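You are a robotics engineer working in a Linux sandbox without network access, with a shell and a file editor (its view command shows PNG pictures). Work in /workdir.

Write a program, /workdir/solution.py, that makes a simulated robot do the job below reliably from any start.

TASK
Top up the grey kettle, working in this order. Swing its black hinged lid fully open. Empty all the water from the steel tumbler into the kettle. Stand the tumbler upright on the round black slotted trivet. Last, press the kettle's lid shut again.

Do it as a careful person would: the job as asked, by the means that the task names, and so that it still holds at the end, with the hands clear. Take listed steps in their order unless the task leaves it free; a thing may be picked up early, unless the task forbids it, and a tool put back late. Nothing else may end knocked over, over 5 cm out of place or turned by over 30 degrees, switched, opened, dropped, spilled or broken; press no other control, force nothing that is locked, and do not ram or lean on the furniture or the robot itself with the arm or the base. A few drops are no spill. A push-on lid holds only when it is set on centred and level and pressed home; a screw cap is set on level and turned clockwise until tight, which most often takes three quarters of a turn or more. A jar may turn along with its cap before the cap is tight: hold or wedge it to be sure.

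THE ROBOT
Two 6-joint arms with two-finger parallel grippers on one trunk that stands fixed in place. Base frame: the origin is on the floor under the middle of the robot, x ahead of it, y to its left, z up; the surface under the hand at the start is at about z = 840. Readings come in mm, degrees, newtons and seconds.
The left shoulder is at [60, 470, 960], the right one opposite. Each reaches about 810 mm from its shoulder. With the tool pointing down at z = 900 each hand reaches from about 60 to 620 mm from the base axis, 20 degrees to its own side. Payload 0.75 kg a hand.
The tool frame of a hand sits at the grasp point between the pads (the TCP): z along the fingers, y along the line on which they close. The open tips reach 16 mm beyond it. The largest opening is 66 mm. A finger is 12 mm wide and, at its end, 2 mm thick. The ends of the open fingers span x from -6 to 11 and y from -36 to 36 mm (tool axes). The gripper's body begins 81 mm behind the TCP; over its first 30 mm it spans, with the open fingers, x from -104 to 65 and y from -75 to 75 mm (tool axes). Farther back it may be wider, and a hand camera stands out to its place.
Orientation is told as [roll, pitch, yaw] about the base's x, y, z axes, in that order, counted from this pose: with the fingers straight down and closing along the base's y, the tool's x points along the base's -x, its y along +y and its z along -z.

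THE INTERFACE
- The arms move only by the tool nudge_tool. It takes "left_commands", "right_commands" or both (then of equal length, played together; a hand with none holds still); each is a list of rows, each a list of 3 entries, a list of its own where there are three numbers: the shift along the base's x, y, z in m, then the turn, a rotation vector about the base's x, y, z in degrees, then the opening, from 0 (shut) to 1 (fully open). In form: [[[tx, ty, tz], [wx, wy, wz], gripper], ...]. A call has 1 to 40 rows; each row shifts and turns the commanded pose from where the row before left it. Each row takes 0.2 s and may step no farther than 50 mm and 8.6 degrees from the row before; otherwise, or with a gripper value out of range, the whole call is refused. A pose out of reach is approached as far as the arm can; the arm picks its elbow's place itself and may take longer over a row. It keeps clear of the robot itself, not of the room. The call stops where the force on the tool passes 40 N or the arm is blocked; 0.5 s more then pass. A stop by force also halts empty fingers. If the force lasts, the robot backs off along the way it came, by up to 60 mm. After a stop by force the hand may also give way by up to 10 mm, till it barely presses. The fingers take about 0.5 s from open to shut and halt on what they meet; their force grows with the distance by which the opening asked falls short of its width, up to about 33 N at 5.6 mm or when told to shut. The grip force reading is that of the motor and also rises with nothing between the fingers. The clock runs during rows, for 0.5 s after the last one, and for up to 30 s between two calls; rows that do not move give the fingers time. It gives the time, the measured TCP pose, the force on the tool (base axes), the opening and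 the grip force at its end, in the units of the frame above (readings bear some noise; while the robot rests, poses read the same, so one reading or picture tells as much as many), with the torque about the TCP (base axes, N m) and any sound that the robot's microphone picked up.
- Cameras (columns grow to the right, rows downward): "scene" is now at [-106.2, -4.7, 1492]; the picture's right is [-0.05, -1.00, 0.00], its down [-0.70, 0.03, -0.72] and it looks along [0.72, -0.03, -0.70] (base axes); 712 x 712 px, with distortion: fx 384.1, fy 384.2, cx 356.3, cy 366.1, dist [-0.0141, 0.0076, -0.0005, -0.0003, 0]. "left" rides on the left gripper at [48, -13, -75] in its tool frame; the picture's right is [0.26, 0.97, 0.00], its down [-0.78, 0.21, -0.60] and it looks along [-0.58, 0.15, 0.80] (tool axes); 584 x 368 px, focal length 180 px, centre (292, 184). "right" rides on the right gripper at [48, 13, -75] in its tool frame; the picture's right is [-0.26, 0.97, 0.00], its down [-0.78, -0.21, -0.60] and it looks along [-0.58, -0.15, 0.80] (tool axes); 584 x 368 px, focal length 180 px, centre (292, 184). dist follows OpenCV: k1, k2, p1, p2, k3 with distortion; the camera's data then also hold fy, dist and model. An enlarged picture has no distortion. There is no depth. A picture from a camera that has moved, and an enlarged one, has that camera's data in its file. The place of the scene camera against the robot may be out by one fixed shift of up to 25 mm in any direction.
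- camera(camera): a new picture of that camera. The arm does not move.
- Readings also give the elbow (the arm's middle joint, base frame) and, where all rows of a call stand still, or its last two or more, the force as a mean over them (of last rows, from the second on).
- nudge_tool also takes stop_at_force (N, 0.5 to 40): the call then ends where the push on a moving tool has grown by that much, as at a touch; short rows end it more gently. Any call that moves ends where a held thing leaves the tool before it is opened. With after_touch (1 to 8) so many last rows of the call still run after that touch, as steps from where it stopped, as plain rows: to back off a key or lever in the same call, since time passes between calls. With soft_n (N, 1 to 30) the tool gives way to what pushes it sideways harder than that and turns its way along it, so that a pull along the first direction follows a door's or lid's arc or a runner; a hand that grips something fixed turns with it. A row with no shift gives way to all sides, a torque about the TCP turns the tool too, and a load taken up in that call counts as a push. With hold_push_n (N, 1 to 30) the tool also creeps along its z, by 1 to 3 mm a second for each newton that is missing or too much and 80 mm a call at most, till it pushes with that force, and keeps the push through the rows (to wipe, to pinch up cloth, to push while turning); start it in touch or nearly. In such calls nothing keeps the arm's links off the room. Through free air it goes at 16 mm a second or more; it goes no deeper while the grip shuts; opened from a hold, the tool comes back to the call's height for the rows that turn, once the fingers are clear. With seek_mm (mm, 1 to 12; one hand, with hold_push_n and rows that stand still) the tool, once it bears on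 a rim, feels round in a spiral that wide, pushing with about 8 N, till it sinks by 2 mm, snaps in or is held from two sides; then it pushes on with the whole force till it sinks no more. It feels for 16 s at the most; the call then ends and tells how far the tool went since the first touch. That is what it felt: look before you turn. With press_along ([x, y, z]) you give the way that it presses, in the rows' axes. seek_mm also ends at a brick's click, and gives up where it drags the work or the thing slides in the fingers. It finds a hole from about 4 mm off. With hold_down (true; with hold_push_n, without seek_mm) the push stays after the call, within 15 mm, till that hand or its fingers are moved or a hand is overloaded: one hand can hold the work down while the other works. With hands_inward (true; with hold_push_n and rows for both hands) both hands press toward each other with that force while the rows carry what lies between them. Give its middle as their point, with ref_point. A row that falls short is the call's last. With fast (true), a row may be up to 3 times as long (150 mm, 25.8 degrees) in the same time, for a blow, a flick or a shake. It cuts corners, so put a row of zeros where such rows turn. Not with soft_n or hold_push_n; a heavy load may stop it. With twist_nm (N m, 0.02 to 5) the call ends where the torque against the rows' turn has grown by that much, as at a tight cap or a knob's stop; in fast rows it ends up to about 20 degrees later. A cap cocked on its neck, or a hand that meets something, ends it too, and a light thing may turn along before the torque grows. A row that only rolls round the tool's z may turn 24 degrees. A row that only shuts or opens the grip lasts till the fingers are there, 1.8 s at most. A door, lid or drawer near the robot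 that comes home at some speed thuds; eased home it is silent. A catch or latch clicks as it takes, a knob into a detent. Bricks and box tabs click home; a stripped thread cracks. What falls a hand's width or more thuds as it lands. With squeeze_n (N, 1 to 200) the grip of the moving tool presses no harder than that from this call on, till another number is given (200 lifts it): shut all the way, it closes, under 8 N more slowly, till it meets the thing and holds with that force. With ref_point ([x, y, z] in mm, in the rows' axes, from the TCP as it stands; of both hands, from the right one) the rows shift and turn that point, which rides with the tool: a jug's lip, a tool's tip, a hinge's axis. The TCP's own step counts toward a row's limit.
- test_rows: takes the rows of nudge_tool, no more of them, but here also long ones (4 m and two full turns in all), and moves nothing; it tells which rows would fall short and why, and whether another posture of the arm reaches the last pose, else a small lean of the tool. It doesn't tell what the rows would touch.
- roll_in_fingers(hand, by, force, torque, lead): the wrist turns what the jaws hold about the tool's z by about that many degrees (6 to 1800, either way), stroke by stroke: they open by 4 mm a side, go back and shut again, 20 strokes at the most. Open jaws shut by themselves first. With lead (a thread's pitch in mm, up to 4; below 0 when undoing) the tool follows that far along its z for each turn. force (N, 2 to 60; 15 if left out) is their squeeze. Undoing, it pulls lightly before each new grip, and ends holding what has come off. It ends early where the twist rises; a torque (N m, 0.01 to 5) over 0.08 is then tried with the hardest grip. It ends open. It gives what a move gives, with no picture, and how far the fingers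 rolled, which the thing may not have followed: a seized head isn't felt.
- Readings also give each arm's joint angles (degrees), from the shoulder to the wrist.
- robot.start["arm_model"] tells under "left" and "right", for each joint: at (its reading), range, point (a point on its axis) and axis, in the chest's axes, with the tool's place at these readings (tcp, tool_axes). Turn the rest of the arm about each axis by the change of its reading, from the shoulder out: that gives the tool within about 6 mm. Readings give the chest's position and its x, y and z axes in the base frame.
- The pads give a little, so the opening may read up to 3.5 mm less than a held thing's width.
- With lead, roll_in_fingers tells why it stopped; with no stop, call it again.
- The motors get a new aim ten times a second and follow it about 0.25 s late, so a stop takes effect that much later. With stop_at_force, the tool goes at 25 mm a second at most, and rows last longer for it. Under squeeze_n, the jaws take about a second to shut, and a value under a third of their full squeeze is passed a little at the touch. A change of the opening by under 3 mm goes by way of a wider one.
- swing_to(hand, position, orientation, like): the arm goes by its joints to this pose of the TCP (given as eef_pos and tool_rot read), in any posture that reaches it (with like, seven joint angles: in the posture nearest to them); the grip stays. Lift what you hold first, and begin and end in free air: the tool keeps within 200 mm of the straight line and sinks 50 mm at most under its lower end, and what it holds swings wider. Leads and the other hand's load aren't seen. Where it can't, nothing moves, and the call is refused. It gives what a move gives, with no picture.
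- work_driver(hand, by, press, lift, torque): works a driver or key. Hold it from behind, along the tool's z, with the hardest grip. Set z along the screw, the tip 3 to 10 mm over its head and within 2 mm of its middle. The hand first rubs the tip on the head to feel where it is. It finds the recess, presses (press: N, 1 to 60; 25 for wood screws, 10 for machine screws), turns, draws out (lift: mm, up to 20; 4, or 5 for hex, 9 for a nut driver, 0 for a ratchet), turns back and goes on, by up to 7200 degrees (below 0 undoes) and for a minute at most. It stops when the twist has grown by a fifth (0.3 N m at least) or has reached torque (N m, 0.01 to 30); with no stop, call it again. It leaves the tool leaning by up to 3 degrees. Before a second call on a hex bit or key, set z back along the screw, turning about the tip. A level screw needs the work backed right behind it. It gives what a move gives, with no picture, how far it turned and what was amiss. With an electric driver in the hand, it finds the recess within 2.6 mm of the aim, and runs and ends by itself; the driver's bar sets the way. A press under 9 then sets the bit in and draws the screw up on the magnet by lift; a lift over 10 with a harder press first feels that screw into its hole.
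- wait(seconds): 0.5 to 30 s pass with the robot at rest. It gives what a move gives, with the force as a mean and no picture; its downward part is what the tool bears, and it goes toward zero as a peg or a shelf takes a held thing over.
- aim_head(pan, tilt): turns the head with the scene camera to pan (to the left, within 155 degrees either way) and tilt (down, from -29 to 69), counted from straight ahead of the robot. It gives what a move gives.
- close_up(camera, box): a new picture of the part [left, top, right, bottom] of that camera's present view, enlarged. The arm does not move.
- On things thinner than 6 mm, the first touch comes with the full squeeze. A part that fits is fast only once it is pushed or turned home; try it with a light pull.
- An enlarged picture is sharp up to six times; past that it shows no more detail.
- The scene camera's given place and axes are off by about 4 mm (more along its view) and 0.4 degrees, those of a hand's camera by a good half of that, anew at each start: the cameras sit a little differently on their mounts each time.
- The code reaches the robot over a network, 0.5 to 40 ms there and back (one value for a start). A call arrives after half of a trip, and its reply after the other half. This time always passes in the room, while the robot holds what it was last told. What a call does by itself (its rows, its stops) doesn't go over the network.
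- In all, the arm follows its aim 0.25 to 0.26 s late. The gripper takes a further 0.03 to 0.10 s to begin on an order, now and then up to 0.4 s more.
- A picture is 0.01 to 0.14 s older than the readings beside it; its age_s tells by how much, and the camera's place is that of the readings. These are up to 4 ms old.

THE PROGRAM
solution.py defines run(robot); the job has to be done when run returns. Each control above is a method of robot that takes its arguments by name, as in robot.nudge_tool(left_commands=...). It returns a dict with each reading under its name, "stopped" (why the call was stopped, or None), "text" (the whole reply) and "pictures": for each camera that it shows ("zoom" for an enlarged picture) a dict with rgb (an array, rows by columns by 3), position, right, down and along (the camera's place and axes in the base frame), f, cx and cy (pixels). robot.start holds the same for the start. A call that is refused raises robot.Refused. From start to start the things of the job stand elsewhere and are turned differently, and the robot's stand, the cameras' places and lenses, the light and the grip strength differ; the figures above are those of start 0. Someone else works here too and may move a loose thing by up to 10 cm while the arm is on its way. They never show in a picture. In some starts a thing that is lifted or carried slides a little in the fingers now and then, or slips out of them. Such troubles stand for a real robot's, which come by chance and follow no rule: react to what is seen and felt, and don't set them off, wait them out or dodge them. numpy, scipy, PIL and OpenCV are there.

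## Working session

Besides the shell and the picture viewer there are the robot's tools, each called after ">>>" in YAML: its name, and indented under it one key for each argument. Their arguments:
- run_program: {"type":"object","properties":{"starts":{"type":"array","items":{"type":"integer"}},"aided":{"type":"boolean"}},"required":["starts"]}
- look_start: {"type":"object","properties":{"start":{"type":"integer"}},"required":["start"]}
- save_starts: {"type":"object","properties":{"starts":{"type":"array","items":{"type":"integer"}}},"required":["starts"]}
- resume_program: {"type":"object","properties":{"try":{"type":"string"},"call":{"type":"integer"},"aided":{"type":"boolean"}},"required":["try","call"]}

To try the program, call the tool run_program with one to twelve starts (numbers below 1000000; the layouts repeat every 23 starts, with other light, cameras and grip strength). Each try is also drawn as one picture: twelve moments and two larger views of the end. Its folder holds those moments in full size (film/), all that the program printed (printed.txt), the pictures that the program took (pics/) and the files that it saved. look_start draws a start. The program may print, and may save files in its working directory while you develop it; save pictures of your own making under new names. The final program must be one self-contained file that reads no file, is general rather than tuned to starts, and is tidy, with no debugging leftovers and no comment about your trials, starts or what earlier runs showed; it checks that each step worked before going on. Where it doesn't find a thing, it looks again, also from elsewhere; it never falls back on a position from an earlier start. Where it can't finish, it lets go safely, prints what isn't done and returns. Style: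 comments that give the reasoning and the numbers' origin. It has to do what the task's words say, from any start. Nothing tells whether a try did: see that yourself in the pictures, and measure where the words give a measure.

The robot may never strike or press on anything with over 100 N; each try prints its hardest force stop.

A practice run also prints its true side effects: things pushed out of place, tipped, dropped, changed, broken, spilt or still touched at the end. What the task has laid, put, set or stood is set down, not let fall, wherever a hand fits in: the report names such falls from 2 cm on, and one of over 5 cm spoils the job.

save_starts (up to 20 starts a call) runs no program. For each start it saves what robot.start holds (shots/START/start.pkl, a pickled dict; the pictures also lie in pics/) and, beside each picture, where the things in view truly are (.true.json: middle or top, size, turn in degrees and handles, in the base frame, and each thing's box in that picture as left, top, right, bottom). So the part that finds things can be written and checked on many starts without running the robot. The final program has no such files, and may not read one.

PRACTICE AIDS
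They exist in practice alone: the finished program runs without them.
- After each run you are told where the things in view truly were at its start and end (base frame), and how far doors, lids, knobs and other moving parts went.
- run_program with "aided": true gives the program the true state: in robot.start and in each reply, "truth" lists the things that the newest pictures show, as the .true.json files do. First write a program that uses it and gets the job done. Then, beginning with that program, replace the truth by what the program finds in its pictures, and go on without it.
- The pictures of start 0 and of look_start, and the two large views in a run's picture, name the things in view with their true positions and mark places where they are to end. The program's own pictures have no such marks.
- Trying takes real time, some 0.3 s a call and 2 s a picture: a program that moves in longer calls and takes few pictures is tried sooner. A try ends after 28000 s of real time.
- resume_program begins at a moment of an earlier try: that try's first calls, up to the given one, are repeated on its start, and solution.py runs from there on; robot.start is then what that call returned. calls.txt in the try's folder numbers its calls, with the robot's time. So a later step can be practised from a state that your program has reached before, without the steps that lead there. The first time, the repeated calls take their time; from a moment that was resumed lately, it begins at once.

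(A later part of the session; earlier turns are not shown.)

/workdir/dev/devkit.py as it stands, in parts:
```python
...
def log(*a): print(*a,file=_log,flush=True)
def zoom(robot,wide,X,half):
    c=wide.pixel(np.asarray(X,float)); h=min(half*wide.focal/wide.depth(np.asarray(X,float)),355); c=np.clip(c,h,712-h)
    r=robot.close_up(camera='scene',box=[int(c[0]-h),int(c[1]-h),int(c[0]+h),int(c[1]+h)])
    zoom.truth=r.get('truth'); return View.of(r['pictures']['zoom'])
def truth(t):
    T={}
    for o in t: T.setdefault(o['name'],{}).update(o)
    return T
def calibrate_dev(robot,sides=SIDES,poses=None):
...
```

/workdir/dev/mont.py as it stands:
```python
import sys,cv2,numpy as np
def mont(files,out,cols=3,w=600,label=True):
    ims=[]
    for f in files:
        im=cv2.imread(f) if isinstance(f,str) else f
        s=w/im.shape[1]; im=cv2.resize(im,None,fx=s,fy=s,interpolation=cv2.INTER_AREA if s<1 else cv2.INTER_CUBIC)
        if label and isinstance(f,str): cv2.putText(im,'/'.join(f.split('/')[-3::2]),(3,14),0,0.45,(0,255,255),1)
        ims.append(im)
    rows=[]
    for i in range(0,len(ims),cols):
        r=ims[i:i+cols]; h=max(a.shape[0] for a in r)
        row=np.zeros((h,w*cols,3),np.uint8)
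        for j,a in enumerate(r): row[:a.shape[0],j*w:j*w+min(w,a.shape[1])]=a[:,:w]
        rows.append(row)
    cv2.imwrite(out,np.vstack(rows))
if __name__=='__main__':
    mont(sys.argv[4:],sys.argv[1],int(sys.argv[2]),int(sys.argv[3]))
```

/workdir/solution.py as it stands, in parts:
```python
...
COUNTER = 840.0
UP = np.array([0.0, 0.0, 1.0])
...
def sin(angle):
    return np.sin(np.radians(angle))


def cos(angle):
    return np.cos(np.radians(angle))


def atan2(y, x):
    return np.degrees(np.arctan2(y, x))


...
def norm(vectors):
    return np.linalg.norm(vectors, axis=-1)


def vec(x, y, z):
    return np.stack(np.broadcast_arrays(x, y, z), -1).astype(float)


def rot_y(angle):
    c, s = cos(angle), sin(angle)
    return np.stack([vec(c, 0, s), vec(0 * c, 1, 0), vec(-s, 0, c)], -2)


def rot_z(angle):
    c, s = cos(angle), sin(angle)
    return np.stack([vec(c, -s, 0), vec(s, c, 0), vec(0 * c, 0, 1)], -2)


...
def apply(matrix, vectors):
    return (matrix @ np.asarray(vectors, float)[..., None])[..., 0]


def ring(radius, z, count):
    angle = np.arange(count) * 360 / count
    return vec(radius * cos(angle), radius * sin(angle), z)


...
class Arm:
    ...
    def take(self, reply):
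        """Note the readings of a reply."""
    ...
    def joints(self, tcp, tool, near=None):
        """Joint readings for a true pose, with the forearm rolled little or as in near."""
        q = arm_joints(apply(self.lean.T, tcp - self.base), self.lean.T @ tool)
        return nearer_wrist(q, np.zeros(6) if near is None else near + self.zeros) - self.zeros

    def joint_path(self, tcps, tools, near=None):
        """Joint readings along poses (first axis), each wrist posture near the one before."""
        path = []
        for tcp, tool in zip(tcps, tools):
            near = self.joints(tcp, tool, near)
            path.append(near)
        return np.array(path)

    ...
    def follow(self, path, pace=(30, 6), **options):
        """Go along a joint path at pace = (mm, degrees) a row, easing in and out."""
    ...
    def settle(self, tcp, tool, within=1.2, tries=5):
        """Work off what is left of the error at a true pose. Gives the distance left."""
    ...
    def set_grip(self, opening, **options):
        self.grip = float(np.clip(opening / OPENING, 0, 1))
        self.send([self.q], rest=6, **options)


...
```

>>> run_program:
  starts: [0,1]
  aided: true

```text
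start 0: the program ran to its end; ended at 111 s after 66 calls; force stops 0; side effects: none; picture: runs/009_start0/film.png
truly, at the start (base frame, mm): kettle lid middle [444.0, 23.0, 1039.0], turned to -0.0 degrees (shut 0.0, open 82.0); steel tumbler middle [264.0, 50.0, 888.0], turned -94.0 degrees; kettle middle [440.0, 51.0, 938.0], turned 99.0 degrees; trivet top [470.0, -235.0, 858.0], turned 88.0 degrees; trivet middle [470.0, -235.0, 849.0], turned 88.0 degrees; water bowl middle [620.0, 400.0, 872.0], turned -90.0 degrees
truly, at the end (base frame, mm): kettle lid middle [444.0, 23.0, 1039.0], turned to -0.0 degrees (shut 0.0, open 82.0); steel tumbler middle [264.0, 50.0, 888.0], turned -94.0 degrees; kettle middle [440.0, 51.0, 938.0], turned 99.0 degrees; trivet top [470.0, -235.0, 858.0], turned 88.0 degrees; trivet middle [470.0, -235.0, 849.0], turned 88.0 degrees; water bowl middle [620.0, 400.0, 872.0], turned -90.0 degrees
truly, parts that move: kettle lid turns from 0 (shut) to 82 (open) degrees: -0 at the start, -0 to -0 on the way, -0 at the end; kettle switch turns from 0 (shut) to 14 (open) degrees: -0 at the start, -0 to -0 on the way, -0 at the end; top drawer slides from 0 (shut) to 465 (open) mm: 0 at the start, 0 to 0 on the way, 0 at the end; second drawer slides from 0 (shut) to 465 (open) mm: 0 at the start, 0 to 0 on the way, 0 at the end

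start 1: the program ran to its end; ended at 117 s after 72 calls; force stops 0; side effects: none; picture: runs/009_start1/film.png
truly, at the start (base frame, mm): kettle lid middle [499.0, 77.0, 1039.0], turned to -0.0 degrees (shut 0.0, open 82.0); steel tumbler middle [316.0, -201.0, 888.0], turned 87.0 degrees; kettle middle [524.0, 64.0, 938.0], turned -27.0 degrees; trivet top [473.0, -168.0, 858.0], turned 93.0 degrees; small steel bowl middle [580.0, 550.0, 858.0], turned -90.0 degrees
truly, at the end (base frame, mm): kettle lid middle [499.0, 77.0, 1039.0], turned to -0.0 degrees (shut 0.0, open 82.0); steel tumbler middle [316.0, -201.0, 888.0], turned 87.0 degrees; kettle middle [524.0, 64.0, 938.0], turned -27.0 degrees; trivet top [473.0, -168.0, 858.0], turned 93.0 degrees; small steel bowl middle [580.0, 550.0, 858.0], turned -90.0 degrees
truly, parts that move: kettle lid turns from 0 (shut) to 82 (open) degrees: -0 at the start, -0 to -0 on the way, -0 at the end; kettle switch turns from 0 (shut) to 14 (open) degrees: -0 at the start, -0 to -0 on the way, -0 at the end; top drawer slides from 0 (shut) to 465 (open) mm: 0 at the start, 0 to 0 on the way, 0 at the end; second drawer slides from 0 (shut) to 465 (open) mm: 0 at the start, 0 to 0 on the way, 0 at the end
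```

```bash
cd /workdir; cat runs/009*/log.txt
```

```text
left None [-27.3  -8.5  82.1  -0.2 106.1  -0. ] [-0.6  0.1  0.4] True
left None [-51.6  -5.1  77.   10.3  91.6 -68.6] [ 0.  -0.7 -1. ] True
left None [-56.5  -3.4  77.8  -1.1  72.   60.5] [ 0.4  0.1 -2.4] True
left None [-57.5  -3.6  77.3   1.2  72.4 -60.5] [-0.3  1.   1.7] True
left None [-36.9 -10.9  85.9 -19.6  82.3  38.9] [ 2.5 -2.7 -0.4] True
left None [-34.9 -45.2 140.6  -0.   50.2   0.1] [-2.7  2.2  0.5] True
right None [ 27.3  -8.2  81.7  -0.1 106.4   0. ] [ 0.6 -0.8  1. ] True
right None [ 51.8  -5.4  77.6 -10.5  90.4  68.9] [ 0.7  2.5 -1.8] True
right None [ 56.8  -4.2  78.7   0.4  71.5 -60.3] [-1.1 -2.2 -2.3] True
right None [57.7 -3.  77.7 -1.1 72.  60.8] [-0.3  2.  -4.4] True
right None [ 36.3 -10.9  85.   20.2  83.4 -39. ] [2.4 0.2 4.8] True
right None [ 34.8 -44.9 140.5   0.3  49.8  -0.7] [-1.4 -0.9  0.9] True
misfit 0.08025093819657059 2.1446030139923096
[2.05, -3.01, -6.83, -0.05, -0.17, -0.24, -1.37, 0.71, -0.57, 3.35, -0.92, 1.01, 0.22, -0.57, -0.1, -1.41, -0.4, 0.5, -0.96, -0.58, -0.11, -0.27, 0.02, -0.03, -0.37, 0.3, -0.64, -0.7, -2.52, 0.0, 0.16, 0.08, 1.46, 0.09, -0.63, -1.02, -1.22, -0.38, -0.09, -0.01]
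left None [-49.1   7.9  77.9  -5.3  35.1  91.2] first [-0.7  1.7 -3. ] settled 0.5 in 0.9 s [-9.8 12.3 -6.1] False
left None [-28.4 -32.1 158.2  -5.    9.9   0.9] first [-2.4  3.3  2.7] settled 1.0 in 1.9 s [-9.3  6.2  2.2] True
    view error [-0.5  1.8 -0.2] [-0.18, -0.05, -0.07]
left None [-58.8   8.3  76.5  43.5  66.1  15.8] first [-1.5 -1.   4.8] settled 1.1 in 0.9 s [ 0.4 -0.6  5.6] False
right None [ 51.4   8.9  77.1   0.2  35.1 -87. ] first [-0.5 -0.5 -3.2] settled 1.9 in 4.6 s [-1.9 -0.6  4.5] True
    view error [ 0.3 -0.7 -0.2] [0.04, -0.08, -0.01]
right None [ 30.4 -31.6 157.2  -1.8  10.2   4.8] first [-3.6 -2.7  1.7] settled 0.5 in 2.9 s [-8.1 -5.7 -3.5] True
    view error [-0.3 -0.1 -0.1] [0.01, -0.03, 0.04]
right None [ 60.9   9.   75.7 -47.   66.3 146.3] first [-2.7  0.5  3.9] settled 0.7 in 1.8 s [ 6.1 14.7  5.4] True
    view error [ 0.6  1.2 -0.3] [-0.21, 0.02, -0.01]
left None [-27.4  -8.4  81.8   0.1 106.4  -0.1] [-0.6  0.6  1.3] True
left None [-51.6  -5.1  77.   10.6  91.4 -68.5] [ 1.3 -0.8 -0.8] True
left None [-56.8  -3.5  78.   -0.9  72.1  60.1] [-1.1  0.3 -3. ] True
left None [-57.7  -3.7  77.2   1.3  72.6 -60.6] [-1.7  1.2  3.3] True
left None [-37.  -10.9  86.2 -19.3  82.1  38.7] [ 2.8 -2.3 -1.3] True
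left None [-34.1 -44.8 140.6  -0.4  49.4   1.3] [1.1 2.6 0.4] True
right None [ 27.2  -8.4  82.2  -0.1 106.4   0. ] [-0.8 -1.8 -0.4] True
right None [ 51.8  -4.8  76.7 -10.8  91.3  68.7] [ 2.   2.4 -1.1] True
right None [ 56.7  -3.5  78.    1.   72.4 -60. ] [-1.9 -0.9 -3.9] True
right None [58.  -3.8 76.4 -1.9 73.2 60.8] [-2.6 -1.9  8.2] True
right None [ 37.4 -10.8  86.1  18.6  81.9 -38.4] [ 3.3  3.5 -2.2] True
right None [ 34.8 -45.1 140.9   0.   49.3  -0.3] [-0.9 -1.6  0. ] True
misfit 0.07619538629516853 2.356792449951172
[2.7, -2.55, -14.33, 0.58, -0.32, -0.29, 0.27, -0.04, -0.4, -1.57, 1.56, 1.03, -0.28, 0.35, -0.06, -0.26, 0.47, -1.69, 1.47, 0.84, 0.08, 0.02, 0.0, 0.2, -0.16, -0.04, -0.62, 1.81, -1.9, 0.13, 0.28, 0.04, 0.28, 0.7, -2.39, 0.3, 4.41, -0.0, -0.03, -0.04]
left None [-51.9   8.6  77.5   2.   32.9  89. ] first [-2.1 -2.5 -4.4] settled 0.9 in 3.7 s [ 5.5 -5.1 -3.6] True
    view error [ 0.1 -0.   0.1] [0.06, -0.01, 0.01]
left None [-30.4 -31.6 157.7   0.1   7.9   0.6] first [-4.4  1.9  0.1] settled 1.2 in 1.8 s [-7.3  4.2 -3.5] True
    view error [-1.  -0.8 -0.7] [-0.02, -0.08, -0.03]
left None [-61.4   9.   76.2  49.1  64.3  15.2] first [-2.  -0.5  2.3] settled 0.9 in 3.9 s [-1.3  4.   1. ] False
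right None [ 51.2   8.6  77.2   0.9  32.6 -88.8] first [ 1.1  1.6 -2.9] settled 0.8 in 1.9 s [11.7 15.7  7.2] False
right None [ 29.9 -31.6 157.4   0.7   7.7   2. ] first [-3.6 -1.9  2.7] settled 0.7 in 2.8 s [-1.2 -1.3 -3.5] True
    view error [-0.1  1.1 -0.2] [-0.02, -0.05, 0.03]
right None [ 60.7   8.6  76.4 -46.9  63.3 145.8] first [-0.5  0.5  1.3] settled 1.6 in 4.6 s [ 8.4 16.7  5.9] True
    view error [ 0.7  1.  -0.7] [-0.2, 0.04, -0.19]
```

```bash
cd /workdir; cat > src/40_shapes.py <<'E'

# ------------------------------------------------------------------ shapes
# All sizes are measured in enlarged pictures from the calibrated cameras.

def box_points(x, y, z, step=16):
    """Points on the faces of a box with these ranges."""
    axes = [np.linspace(low, high, int((high - low) / step) + 2) for low, high in (x, y, z)]
    points = vec(*np.meshgrid(*axes)).reshape(-1, 3)
    return points[((points == points.min(0)) | (points == points.max(0))).any(1)]


# In tool axes: rail, wrist, the housing on top and its post, and the hand camera underneath.
HAND_BODY = np.vstack([box_points((-22, 22), (-75, 75), (-110, -81), 23),
                       box_points((-26, 26), (-28, 28), (-215, -120), 30),
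                       box_points((-104, -56), (-22, 22), (-137, -88), 25),
                       box_points((-55, -25), (-10, 10), (-125, -105), 31),
                       box_points((30, 65), (-24, 24), (-95, -74), 25)])
# Cross sections of a finger: z, its span in x, and its inner and outer face beyond the opening.
FINGER = np.array([[17, -2, 8, 0, 2], [8, -5, 9, 0, 5], [0, -7, 10, 1, 8], [-10, -11, 12, 1, 12],
                   [-20, -14, 13, 2, 16], [-32, -19, 15, 2, 21], [-45, -24, 22, 3, 27],
                   [-58, -28, 28, 4, 29], [-72, -20, 20, 4, 29]], float)


def hand_points(opening):
    fingers = [[x, side * (opening / 2 + y), z] for z, low, high, inner, outer in FINGER
               for x in (low, (low + high) / 2, high) for y in (inner, outer) for side in (-1, 1)]
    return np.vstack([fingers, HAND_BODY])


def to_rod(points, start, end, radius):
    start, run = np.asarray(start, float), np.subtract(end, start)
    share = np.clip((points - start) @ run / (run @ run), 0, 1)
    return norm(points - start - share[..., None] * run) - radius


def to_prism(*beyond):
    """The distance to a solid, from how far a point is beyond each of its crossing bounds."""
    beyond = np.stack(np.broadcast_arrays(*beyond), -1)
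    return norm(np.maximum(beyond, 0)) + np.minimum(beyond.max(-1), 0)


class Kettle:
    """Its own axes start on the counter under the middle of its body, with x to the spout."""

    RIM, RIM_RADIUS, FOOT_RADIUS = 196.0, 60.0, 79.0
    HINGE = np.array([-61.5, 0, 199])
    KNOB, KNOB_RADIUS = np.array([13.0, 0, 222]), 12.0
    LID_RADIUS, LID_FRONT, LID_UNDER, LID_TOP = 58.0, 44.0, 194.0, 207.0
    OPEN = 82.0                             # the hinge's stop
    HANDLE = np.array([[-58.0, 0, 175], [-102, 0, 177], [-121, 0, 157], [-124, 0, 62],
                       [-105, 0, 45], [-75, 0, 40]])

    def __init__(self, x, y, heading, lid=0.0):
        self.place, self.heading, self.lid = vec(x, y, COUNTER), heading, lid
        self.axes = rot_z(heading)

    def world(self, points):
        return self.place + np.asarray(points, float) @ self.axes.T

    def on_lid(self, points, lid):
        """Where points of the shut lid (kettle's axes) are when it is open by that angle."""
        return self.world(self.HINGE + apply(rot_y(-np.asarray(lid, float)), points - self.HINGE))

    def lid_axes(self, lid):
        return self.axes @ rot_y(-np.asarray(lid, float))

    def hull(self):
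        return self.world(np.vstack([ring(88, 0, 24), ring(66, 215, 24), [[86, 0, 200]],
                                     self.HANDLE + [-16, 14, 12], self.HANDLE + [-16, -14, 12]]))

    def to_body(self, points):
        p = (points - self.place) @ self.axes
        radius = self.FOOT_RADIUS + (self.RIM_RADIUS - self.FOOT_RADIUS) * p[..., 2] / self.RIM
        parts = [to_prism(norm(p[..., :2]) - np.maximum(radius, self.RIM_RADIUS),
                          p[..., 2] - self.RIM),
                 to_rod(p, (50, 0, 184), (71, 0, 187), 11),         # spout
                 to_rod(p, (-38, 65, 22), (-56, 97, 22), 20)]       # switch
        parts += [to_rod(p, a, b, 12) for a, b in zip(self.HANDLE, self.HANDLE[1:])]
        return np.min(parts, 0)

    def to_lid(self, points, lid, knob=True):
        p = (points - self.world(self.HINGE)) @ self.lid_axes(lid) + self.HINGE
        radius = norm(p[..., :2])
        dome = self.LID_TOP - 5 * np.minimum(radius / self.LID_RADIUS, 1) ** 2
        distance = to_prism(np.maximum(radius - self.LID_RADIUS, p[..., 0] - self.LID_FRONT),
                            np.maximum(p[..., 2] - dome, self.LID_UNDER - p[..., 2]))
        if knob:
            distance = np.minimum(distance, to_rod(p, self.KNOB - 12 * UP, self.KNOB - 3 * UP,
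                                                   self.KNOB_RADIUS + 1))
        return distance

    def distance(self, points):
        return np.minimum(self.to_body(points), self.to_lid(points, self.lid))


class Tumbler:
    HEIGHT, RIM_RADIUS = 97.0, 38.0
    PROFILE = np.array([[0, 27.3], [85, 33.8], [97, 38.0]])     # height and radius

    def __init__(self, x, y, z=COUNTER):
        self.place = vec(x, y, z)

    @classmethod
    def radius(cls, height):
        return np.interp(height, *cls.PROFILE.T)

    @classmethod
    def points(cls):
        return np.vstack([ring(cls.radius(z), z, 16) for z in (0, 25, 50, 75, cls.HEIGHT)])

    def hull(self):
        return self.place + self.points() * [1.2, 1.2, 1]

    def distance(self, points):
        p = points - self.place
        return to_prism(norm(p[..., :2]) - self.radius(p[..., 2]), p[..., 2] - self.HEIGHT)


class Trivet:
    HEIGHT, RADIUS = 18.0, 90.0

    def __init__(self, x, y):
        self.place = vec(x, y, COUNTER)

    def hull(self):
        return self.place + np.vstack([ring(self.RADIUS + 10, z, 24) for z in (0, self.HEIGHT)])

    def distance(self, points):
        p = points - self.place
        return to_prism(norm(p[..., :2]) - self.RADIUS, p[..., 2] - self.HEIGHT)

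E
cat >> dev/devkit.py <<'E'
def true_kettle(T):
    l=T['kettle lid']; ax=np.array(l['axis'],float); y=T['kettle']['yaw']; h=vec(cos(y),sin(y),0); o=np.array(l['pivot'])-61.5*h
    return Kettle(o[0],o[1],y+180,l['now'])
def state(tag,arm):
    T=truth(arm.reply.get('truth') or [])
    g=lambda n,k:T.get(n,{}).get(k)
    extra={k:v for k,v in arm.reply.items() if not any(k.startswith(s) for s in('left','right','chest','head','time','text','truth','pictures')) and v is not None}
    log(tag,'t',arm.reply['time'],'tcp',arm.pose()[0],'F',arm.force,'open',arm.opening,arm.reply[arm.side+'_grasp_force'],'lid',g('kettle lid','now'),'kettle',g('kettle','centre'),g('kettle','yaw'),g('kettle','tilt'),'cup',g('steel tumbler','centre'),g('steel tumbler','tilt'),extra)
E
cat > dev/e5.py <<'E'
def run(robot):
    arms,cal,wide,T=calibrate_dev(robot,['left']); arm=arms[0]; K=true_kettle(T); GP=np.array([3,0,6.])
    def pose(lid,pitch,slant=0,back=0):
        k=K.on_lid(K.KNOB,lid); n=K.lid_axes(lid)[:,2]; R=arm.axes(k,pitch,slant); m=R.T@n
        R=R@rot_z(atan2(-m[1],-m[0])); return k-R@(GP+[0,0,back]),R
    def go(ps,**k):
        return arm.follow(arm.joint_path(*zip(*ps),near=arm.q),**k)
    def look(): zoom(robot,wide,K.world([0,0,230]),130)
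    arm.follow([arm.joints(*pose(0,50,0,100))]); arm.set_grip(45)
    go([pose(0,50,0,b) for b in (70,40,20)],pace=(15,4)); arm.settle(*pose(0,50,0,20))
    go([pose(0,50,0,b) for b in (10,0)],pace=(6,4)); arm.settle(*pose(0,50)); look(); robot.camera(camera='left'); state('at',arm)
    arm.set_grip(0,squeeze_n=10); state('grip',arm); look()
    for a in (3,6,10,15,22,30):
        go([pose(a,50-0.7*a)],pace=(4,3)); arm.settle(*pose(a,50-0.7*a),tries=1,within=2); state(a,arm)
    arm.set_grip(45); state('rel',arm); look(); arm.take(robot.wait(seconds=3)); state('wait',arm)
    if truth(arm.reply['truth'])['kettle lid']['now']>25:
        arm.set_grip(0,squeeze_n=10)
        for a in (40,50,60,70,76,80,83,86):
            go([pose(a,50-0.7*a)],pace=(4,3)); arm.settle(*pose(a,50-0.7*a),tries=1,within=2); state(a,arm)
        look(); arm.set_grip(45); state('rel',arm); go([pose(86,-10,0,b) for b in (20,40,60)]); state('back',arm); look()
E
cat src/[1234]*.py dev/devkit.py dev/e5.py > solution.py
```

```text
(no output)
```

>>> run_program:
  starts: [0]
  aided: true

```text
start 0: the program ran to its end; ended at 55 s after 35 calls; force stops 0; side effects: none; picture: runs/010_start0/film.png
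truly, at the start (base frame, mm): kettle lid middle [444.0, 23.0, 1039.0], turned to -0.0 degrees (shut 0.0, open 82.0); steel tumbler middle [264.0, 50.0, 888.0], turned -94.0 degrees; kettle middle [440.0, 51.0, 938.0], turned 99.0 degrees; trivet top [470.0, -235.0, 858.0], turned 88.0 degrees; trivet middle [470.0, -235.0, 849.0], turned 88.0 degrees; water bowl middle [620.0, 400.0, 872.0], turned -90.0 degrees
truly, at the end (base frame, mm): kettle lid middle [441.0, 20.0, 1039.0], turned to -0.0 degrees (shut 0.0, open 82.0); steel tumbler middle [264.0, 50.0, 888.0], turned -94.0 degrees; kettle middle [439.0, 48.0, 938.0], turned 96.0 degrees; trivet top [470.0, -235.0, 858.0], turned 88.0 degrees; trivet middle [470.0, -235.0, 849.0], turned 88.0 degrees; idli middle [639.0, -209.0, 858.0]; idli middle [708.0, -164.0, 858.0]; muslin cloth middle [694.0, -207.0, 854.0]; top drawer middle [462.0, 225.0, 715.0], slid to 0.0 (shut 0.0, open 465.0); small idli plate middle [696.0, -221.0, 862.0], turned -90.0 degrees
truly, parts that move: kettle lid turns from 0 (shut) to 82 (open) degrees: -0 at the start, -0 to 29.3 on the way, -0 at the end; kettle switch turns from 0 (shut) to 14 (open) degrees: -0 at the start, -0 to -0 on the way, 0 at the end; top drawer slides from 0 (shut) to 465 (open) mm: 0 at the start, 0 to 0 on the way, 0 at the end
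```

```bash
cd /workdir; d=$(ls -d runs/* | tail -1); tail -n +9 $d/log.txt; python3 dev/mont.py dev/a.png 3 600 $(ls $d/pics/*.png | tail -n +12)
```

```text
at t 34.1 tcp [ 446.1    9.2 1068.4] F [-11.3  13.3  -5.2] open 45.1 0.1 lid -0.0 kettle [440.0, 51.0, 938.0] 99.0 0 cup [264.0, 50.0, 888.0] 0 {}
grip t 37.5 tcp [ 449.6    9.8 1069.3] F [ 1.4 -0.7  6.6] open 23.4 9.1 lid -0.0 kettle [440.0, 50.0, 938.0] 99.0 0 cup [264.0, 50.0, 888.0] 0 {}
3 t 39.7 tcp [ 447.3   11.9 1072.7] F [2.1 3.2 1.3] open 23.4 9.0 lid 2.3 kettle [439.0, 51.0, 938.0] 99.0 0 cup [264.0, 50.0, 888.0] 0 {}
6 t 42.2 tcp [ 443.3   11.4 1076.4] F [-8.7 12.7 -5.2] open 23.4 8.9 lid 5.4 kettle [438.0, 48.0, 938.0] 96.0 0 cup [264.0, 50.0, 888.0] 0 {}
10 t 44.6 tcp [ 444.    14.  1080.9] F [ 17.8 -16.7   3.2] open 23.4 8.6 lid 9.6 kettle [439.0, 48.0, 938.0] 96.0 0 cup [264.0, 50.0, 888.0] 0 {}
15 t 46.1 tcp [ 443.2   18.  1087.3] F [ 14.4 -15.2   2. ] open 23.4 9.0 lid 15.0 kettle [439.0, 48.0, 938.0] 96.0 0 cup [264.0, 50.0, 888.0] 0 {}
22 t 47.8 tcp [ 442.2   23.6 1093.6] F [ 14.3 -15.8   3.9] open 23.4 9.5 lid 21.3 kettle [439.0, 48.0, 938.0] 96.0 0 cup [264.0, 50.0, 888.0] 0 {}
30 t 49.8 tcp [ 441.    31.4 1100.8] F [ 13.7 -13.3   1.9] open 23.4 9.3 lid 29.3 kettle [439.0, 48.0, 938.0] 96.0 0 cup [264.0, 50.0, 888.0] 0 {}
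rel t 51.9 tcp [ 440.8   31.8 1102.4] F [  9.5 -12.5   0.2] open 45.4 0.0 lid -0.0 kettle [439.0, 48.0, 938.0] 96.0 0 cup [264.0, 50.0, 888.0] 0 {'heard': 'click'}
wait t 55.4 tcp [ 440.7   32.2 1102.9] F [ 8.1 -8.4 -1.5] open 45.4 0.0 lid -0.0 kettle [439.0, 48.0, 938.0] 96.0 0 cup [264.0, 50.0, 888.0] 0 {}
```

View /workdir/dev/a.png

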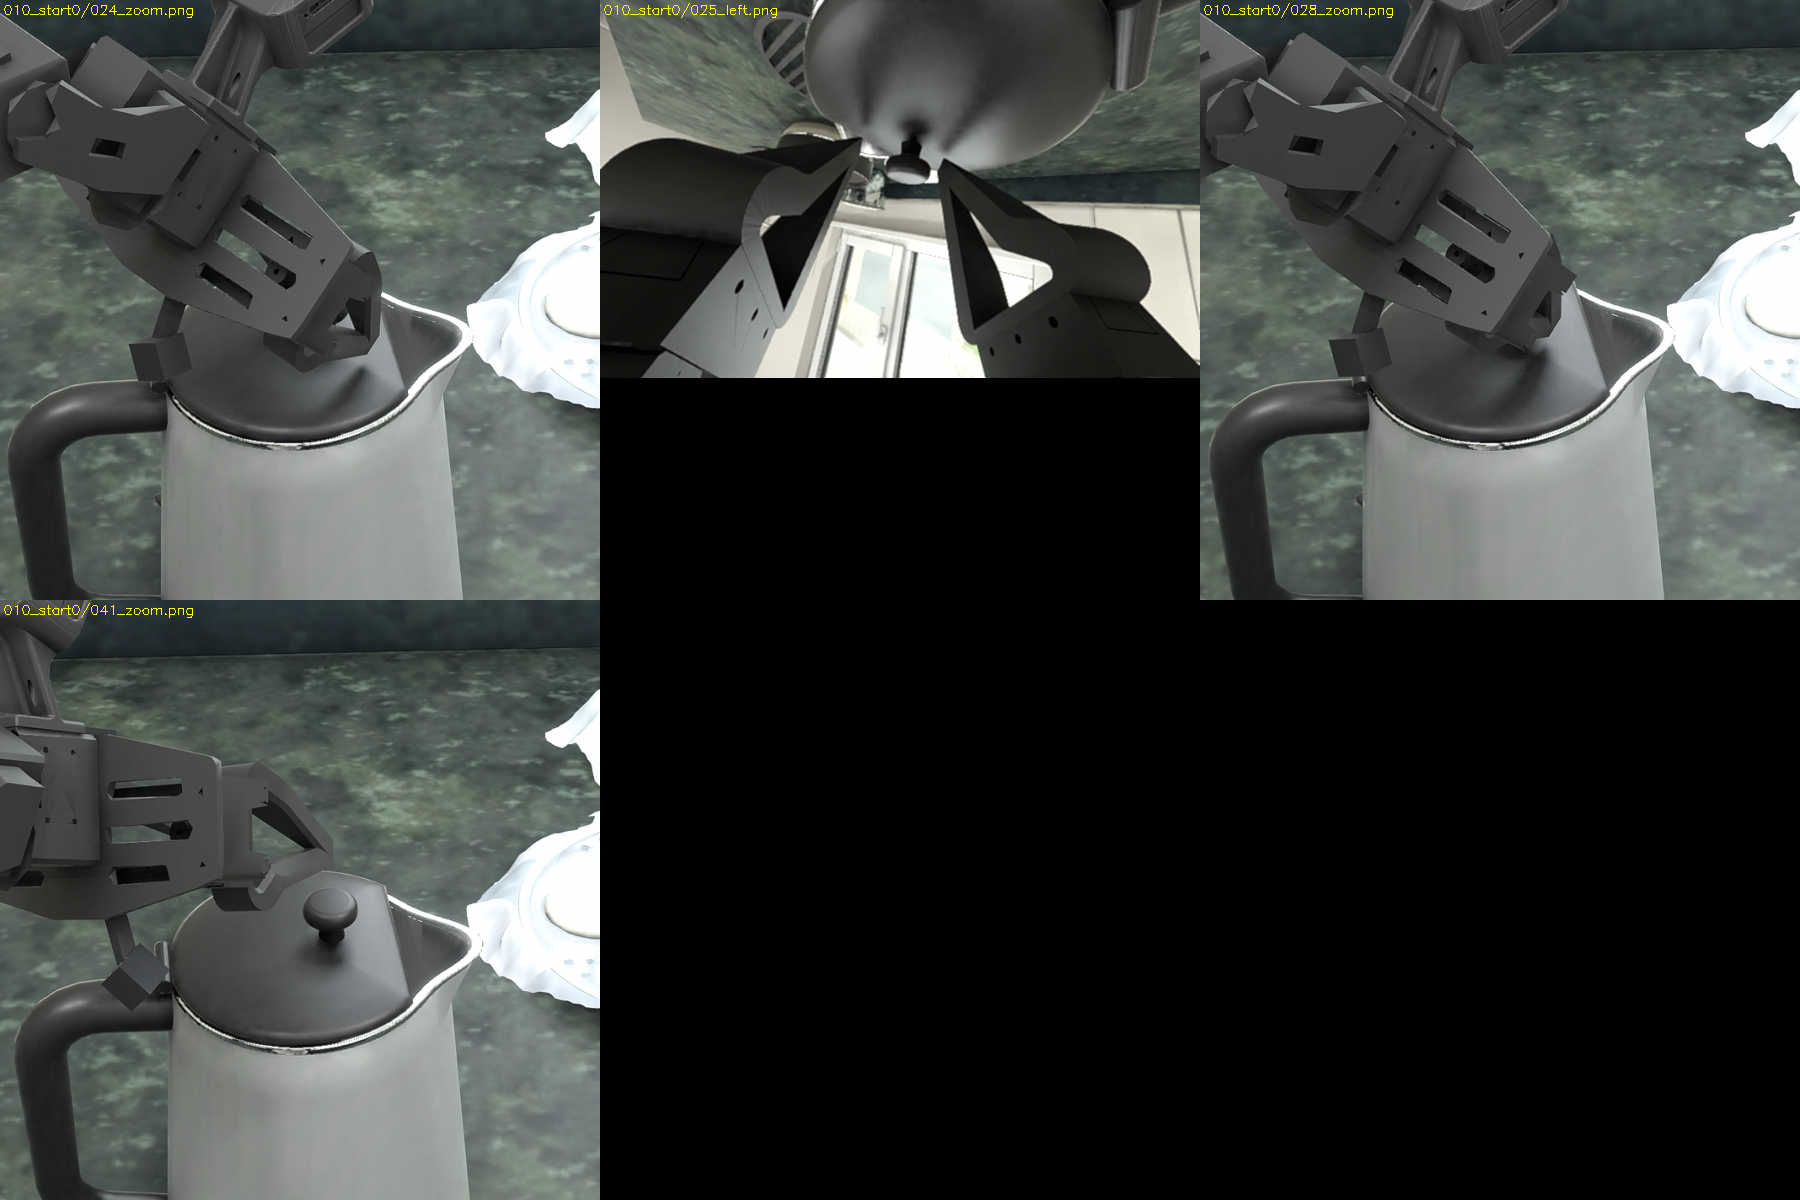

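```bash
cd /workdir && ls && ls src dev && cat src/10_geometry.py src/20_arm.py
```

```text
dev
pics
runs
shots
solution.py
src
start0
dev:
a.png
base.py
bund.py
bund2.py
devkit.py
e1.py
e2.py
e3.py
e4.py
e5.py
geo.py
layouts.py
m0.png
m1.png
mont.py
reg.py
reg2.py
t1.py
t2.py
t3.py
t4.py
t5.py
t6.py

src:
10_geometry.py
20_arm.py
30_calibration.py
40_shapes.py
import cv2
import numpy as np
from scipy.ndimage import map_coordinates
from scipy.optimize import least_squares
from scipy.spatial.transform import Rotation

# Lengths are in mm and angles in degrees, in the robot's base frame unless said otherwise.
COUNTER = 840.0
UP = np.array([0.0, 0.0, 1.0])
SIDES = ("left", "right")


class Trouble(Exception):
    """A step that cannot be finished."""


# ------------------------------------------------------------------ geometry

def sin(angle):
    return np.sin(np.radians(angle))


def cos(angle):
    return np.cos(np.radians(angle))


def atan2(y, x):
    return np.degrees(np.arctan2(y, x))


def acos(value):
    return np.degrees(np.arccos(np.clip(value, -1, 1)))


def wrap(angle):
    return (angle + 180) % 360 - 180


def norm(vectors):
    return np.linalg.norm(vectors, axis=-1)


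def vec(x, y, z):
    return np.stack(np.broadcast_arrays(x, y, z), -1).astype(float)


def rot_y(angle):
    c, s = cos(angle), sin(angle)
    return np.stack([vec(c, 0, s), vec(0 * c, 1, 0), vec(-s, 0, c)], -2)


def rot_z(angle):
    c, s = cos(angle), sin(angle)
    return np.stack([vec(c, -s, 0), vec(s, c, 0), vec(0 * c, 0, 1)], -2)


def rot(vector):
    return Rotation.from_rotvec(vector, degrees=True).as_matrix()


def rotvec(matrix):
    return Rotation.from_matrix(matrix).as_rotvec(degrees=True)


def inv(matrix):
    return np.swapaxes(matrix, -1, -2)


def apply(matrix, vectors):
    return (matrix @ np.asarray(vectors, float)[..., None])[..., 0]


def ring(radius, z, count):
    angle = np.arange(count) * 360 / count
    return vec(radius * cos(angle), radius * sin(angle), z)


class View:
    """A picture with its camera. Pixel (0, 0) is the top left corner of the first pixel."""

    def __init__(self, rgb, position, axes, focal, centre):
        self.rgb, self.position, self.axes = rgb, position, axes
        self.focal, self.centre = focal, centre

    @classmethod
    def of(cls, picture):
        axes = np.array([picture["right"], picture["down"], picture["along"]], float).T
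        return cls(np.asarray(picture["rgb"]), np.array(picture["position"], float), axes,
                   picture["f"], np.array([picture["cx"], picture["cy"]], float))

    def moved(self, error):
        """The same picture from a camera shifted by error[:3] and turned by error[3:]."""
        return View(self.rgb, self.position + error[:3], rot(error[3:]) @ self.axes,
                    self.focal, self.centre)

    def depth(self, points):
        return (points - self.position) @ self.axes[:, 2]

    def pixel(self, points):
        local = (points - self.position) @ self.axes
        return self.centre + self.focal * local[..., :2] / np.maximum(local[..., 2:], 1.0)

    def on_level(self, pixels, z):
        """Where the rays through these pixels meet the level plane at height z."""
        flat = (pixels - self.centre) / self.focal
        ray = vec(flat[..., 0], flat[..., 1], 1) @ self.axes.T
        return self.position + ray * ((z - self.position[2]) / ray[..., 2])[..., None]

    def shows(self, points, margin=1):
        size = np.array(self.rgb.shape[1::-1])
        pixels = self.pixel(points)
        return (self.depth(points) > 10) & ((pixels > margin) & (pixels < size - margin)).all(-1)

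    def sample(self, image, points):
        """The values of an image of this view at a 2-d array of points."""
        pixels = (self.pixel(points) - 0.5).astype(np.float32)
        return cv2.remap(image, pixels[..., 0], pixels[..., 1], cv2.INTER_LINEAR,
                         borderMode=cv2.BORDER_REPLICATE)

    def brightness(self, blur):
        """Log brightness, so that a step means the same contrast in any light."""
        grey = self.rgb.astype(np.float32).mean(2)
        return np.log(cv2.GaussianBlur(grey, (0, 0), blur) + 12)


# ------------------------------------------------------------------ the arms

# Link sizes and joint ranges as robot.start["arm_model"] gives them. The joints are waist,
# shoulder, elbow, forearm roll, wrist pitch and hand roll; at zero all links point up.
UPPER_ARM = np.array([59.6, 0.0, 300.0])
FOREARM, HAND = 300.0, 199.7
FOOT = np.array([0.0, 0.0, -127.0])         # the arm's mounting plate, from the shoulder
# The ranges keep 5 degrees off the stops. The elbow stays bent by 35 degrees, because on a
# straighter arm the joints' friction alone reads as a force near the 40 N that ends a move.
JOINT_LOW = np.array([-170.0, -99, 35, -165, -100, -168])
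JOINT_HIGH = np.array([170.0, 65, 170, 165, 121, 168])
OPENING = 66.0


def arm_links(q):
    """Elbow, wrist, TCP (all from the shoulder) and tool axes at these joint angles."""
    waist = rot_z(q[..., 0])
    elbow = apply(waist @ rot_y(q[..., 1]), UPPER_ARM)
    forearm = waist @ rot_y(q[..., 1] + q[..., 2])
    wrist = elbow + FOREARM * forearm[..., 2]
    tool = forearm @ rot_z(q[..., 3]) @ rot_y(q[..., 4]) @ rot_z(q[..., 5])
    return elbow, wrist, wrist + HAND * tool[..., 2], tool


def arm_joints(tcp, tool):
    """The elbow-up joint angles for a pose, with the wrist bent the positive way."""
    wrist = tcp - HAND * tool[..., 2]
    upper, reach = norm(UPPER_ARM), norm(wrist)
    kink = atan2(UPPER_ARM[0], UPPER_ARM[2])
    waist = atan2(wrist[..., 1], wrist[..., 0])
    shoulder = (atan2(norm(wrist[..., :2]), wrist[..., 2]) - kink
                - acos((reach ** 2 + upper ** 2 - FOREARM ** 2) / (2 * reach * upper)))
    elbow = acos((reach ** 2 - upper ** 2 - FOREARM ** 2) / (2 * upper * FOREARM)) + kink
    m = inv(rot_z(waist) @ rot_y(shoulder + elbow)) @ tool
    return np.stack([waist, shoulder, elbow, atan2(m[..., 1, 2], m[..., 0, 2]),
                     acos(m[..., 2, 2]), atan2(m[..., 2, 1], -m[..., 2, 0])], -1)


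def nearer_wrist(q, near):
    """Of the two wrist postures that give the pose of q, the one whose rolls are nearer."""
    other = q * [1, 1, 1, 1, -1, 1]
    other[..., [3, 5]] = wrap(other[..., [3, 5]] + 180)
    closer = abs(other - near)[..., 3] < abs(q - near)[..., 3]
    return np.where(closer[..., None], other, q)


def in_range(q):
    return ((q > JOINT_LOW) & (q < JOINT_HIGH)).all(-1)


class Arm:
    """One arm: where its hand truly is, and moves that make up for friction and sag.

    The readings are off by a fixed error in each joint's zero, a lean of the mounting plate
    and the seat of the hand camera. These are unknown at first and are set by Calibration.
    """

    def __init__(self, robot, side):
        self.robot, self.side = robot, side
        self.sign = 1 if side == "right" else -1
        self.shoulder = np.array([60.0, -470.0 * self.sign, 960.0])
        self.zeros, self.lean, self.base = np.zeros(6), np.eye(3), self.shoulder
        self.seat = np.zeros(6)
        self.grip = 1.0
        self.load = 0.0                     # kg in the fingers
        self.way = np.zeros(6)              # the way that each joint last moved
        self.take(robot.start)
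        self.home = self.q

    def set_errors(self, errors):
        self.zeros, self.seat = errors[:6], errors[11:]
        self.lean = rot([errors[6], errors[7], 0])
        self.base = self.shoulder + FOOT - self.lean @ FOOT + errors[8:11]

    def take(self, reply):
        """Note the readings of a reply."""
        angles = np.delete(np.array(reply[self.side + "_joint angles"], float), 2)
        self.q = angles * [self.sign, 1, 1, self.sign, 1, self.sign]
        turn = Rotation.from_euler("xyz", reply[self.side + "_tool_rot"], degrees=True)
        self.reading = (self.q, np.array(reply[self.side + "_eef_pos"], float),
                        turn.as_matrix() @ np.diag([-1.0, 1, -1]))
        self.opening = reply[self.side + "_opening"]
        self.force = np.array(reply[self.side + "_force"], float)
        self.reply = reply

    # -- true poses

    def links(self, q):
        """True elbow, wrist, TCP and tool axes at these joint readings."""
        *points, tool = arm_links(q + self.zeros)
        return [self.base + apply(self.lean, point) for point in points] + [self.lean @ tool]

    def pose(self, reading=None):
        """The true TCP and tool axes. The pose reading is finer than the joint readings."""
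        q, tcp, tool = reading or self.reading
        _, _, told_tcp, told_tool = arm_links(q)
        _, _, true_tcp, true_tool = self.links(q)
        turn = true_tool @ told_tool.T
        return true_tcp + turn @ (tcp - self.shoulder - told_tcp), turn @ tool

    def true_view(self, view, reading):
        """A picture of the hand camera with the camera where it truly was."""
        _, told_tcp, told_tool = reading
        tcp, tool = self.pose(reading)
        position = tcp + tool @ (told_tool.T @ (view.position - told_tcp) + self.seat[:3])
        axes = tool @ rot(self.seat[3:]) @ told_tool.T @ view.axes
        return View(view.rgb, position, axes, view.focal, view.centre)

    def axes(self, point, pitch, slant=0.0, roll=0.0):
        """Tool axes that point from the shoulder toward the point, pitched down, slanted to
        the left and rolled. With no slant the forearm needn't roll, so the wrist can pass
        through its straight, singular posture."""
        local = apply(self.lean.T, point - self.base)
        heading = atan2(local[..., 1], local[..., 0]) + slant
        return self.lean @ rot_z(heading) @ rot_y(pitch + 90.0) @ rot_z(roll)

    def joints(self, tcp, tool, near=None):
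        """Joint readings for a true pose, with the forearm rolled little or as in near."""
        q = arm_joints(apply(self.lean.T, tcp - self.base), self.lean.T @ tool)
        return nearer_wrist(q, np.zeros(6) if near is None else near + self.zeros) - self.zeros

    def joint_path(self, tcps, tools, near=None):
        """Joint readings along poses (first axis), each wrist posture near the one before."""
        path = []
        for tcp, tool in zip(tcps, tools):
            near = self.joints(tcp, tool, near)
            path.append(near)

    # -- moving

    def lead(self, q, way):
        """How far the command must be ahead of each joint to move it that way.

        Stepping the joints to and fro shows it: going up, the shoulder trails by 0.3 degrees
        for each N m that it bears and the elbow by 0.15; going down they trail by 0.35 and
        0.1 degrees, and the other joints trail by about 0.1 either way.
        """
        elbow, wrist, tcp, _ = [norm(point[:2]) / 1000 for point in arm_links(q)]
        at_elbow = 9.81 * (1.25 * (wrist - elbow) + 0.4 * (tcp - wrist) + self.load * (tcp - elbow))
        at_shoulder = at_elbow + 9.81 * (2.1 + self.load) * elbow * np.sign(q[1] + 11.2)
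        forward = np.array([0.1, 0.35, 0.1, 0.1, 0.1, 0.1])
        backward = -np.array([0.1, 0.3 * max(at_shoulder, 1), 0.15 * at_elbow, 0.1, 0.1, 0.1])
        return np.where(way > 0, forward, np.where(way < 0, backward, 0))

    def send(self, steps, rest=1, **options):
        """One call through these joint readings. Gives why it was stopped, or None."""
        commands, last = [self.q + self.lead(self.q, self.way)], self.q
        for q in steps:
            moves = abs(q - last) > 0.06    # less than that is the readings' rounding
            self.way = np.where(moves, np.sign(q - last), self.way)
            last = np.where(moves, q, last)
            commands.append(q + self.lead(q, self.way))
        _, _, tcps, tools = arm_links(np.array(commands))
        rows = []
        for shift, turn in zip(np.diff(tcps, axis=0), rotvec(tools[1:] @ inv(tools[:-1]))):
            parts = int(max(norm(shift) / 48, norm(turn) / 8.4)) + 1
            rows += [[(shift / parts / 1000).tolist(), (turn / parts).tolist(), self.grip]] * parts
        rows += [[[0, 0, 0], [0, 0, 0], self.grip]] * rest
        for first in range(0, len(rows), 40):
            self.take(self.robot.nudge_tool(**{self.side + "_commands": rows[first:first + 40]},
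                                            **options))
            if self.reply["stopped"]:
                return self.reply["stopped"]
        return None

    def follow(self, path, pace=(30, 6), **options):
        """Go along a joint path at pace = (mm, degrees) a row, easing in and out."""
        path = np.vstack([self.q, path])
        _, _, tcps, tools = arm_links(path)
        length = np.maximum(norm(np.diff(tcps, axis=0)) / pace[0],
                            norm(rotvec(tools[1:] @ inv(tools[:-1]))) / pace[1])
        length = np.maximum(length, abs(np.diff(path, axis=0)).max(1) / 10)
        along = np.r_[0, np.cumsum(length + 1e-6)]
        # A call has 40 rows at most and ends at rest, so each part is eased by itself.
        ends = np.linspace(0, along[-1], int(along[-1] / 30) + 2)
        for start, end in zip(ends, ends[1:]):
            count = int(np.ceil(end - start + min(2, end - start)))
            speed = np.minimum(np.minimum(np.arange(count), np.arange(count)[::-1]) + 1, 3)
            marks = start + (end - start) * np.cumsum(speed) / speed.sum()
            stopped = self.send(np.array([np.interp(marks, along, q) for q in path.T]).T, **options)
            if stopped:
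                return stopped
        return None

    def settle(self, tcp, tool, within=1.2, tries=5):
        """Work off what is left of the error at a true pose. Gives the distance left."""
        for attempt in range(tries + 1):
            now_tcp, now_tool = self.pose()
            # A degree counts as 1.5 mm. The damping keeps a straight wrist from rolling.
            error = np.r_[tcp - now_tcp, 1.5 * rotvec(tool @ now_tool.T)]
            if attempt == tries or (norm(error[:3]) < within and norm(error[3:]) < 1.2 * within):
                break
            _, _, tcps, tools = self.links(self.q + np.vstack([np.zeros(6), np.eye(6)]))
            jacobian = np.vstack([(tcps[1:] - tcps[0]).T, 1.5 * rotvec(tools[1:] @ tools[0].T).T])
            step = np.linalg.solve(jacobian.T @ jacobian + 0.05 * np.eye(6), jacobian.T @ error)
            if self.send([self.q + 0.85 * step]):
                break
        return norm(tcp - self.pose()[0])

    def set_grip(self, opening, **options):
        self.grip = float(np.clip(opening / OPENING, 0, 1))
        self.send([self.q], rest=6, **options)
```

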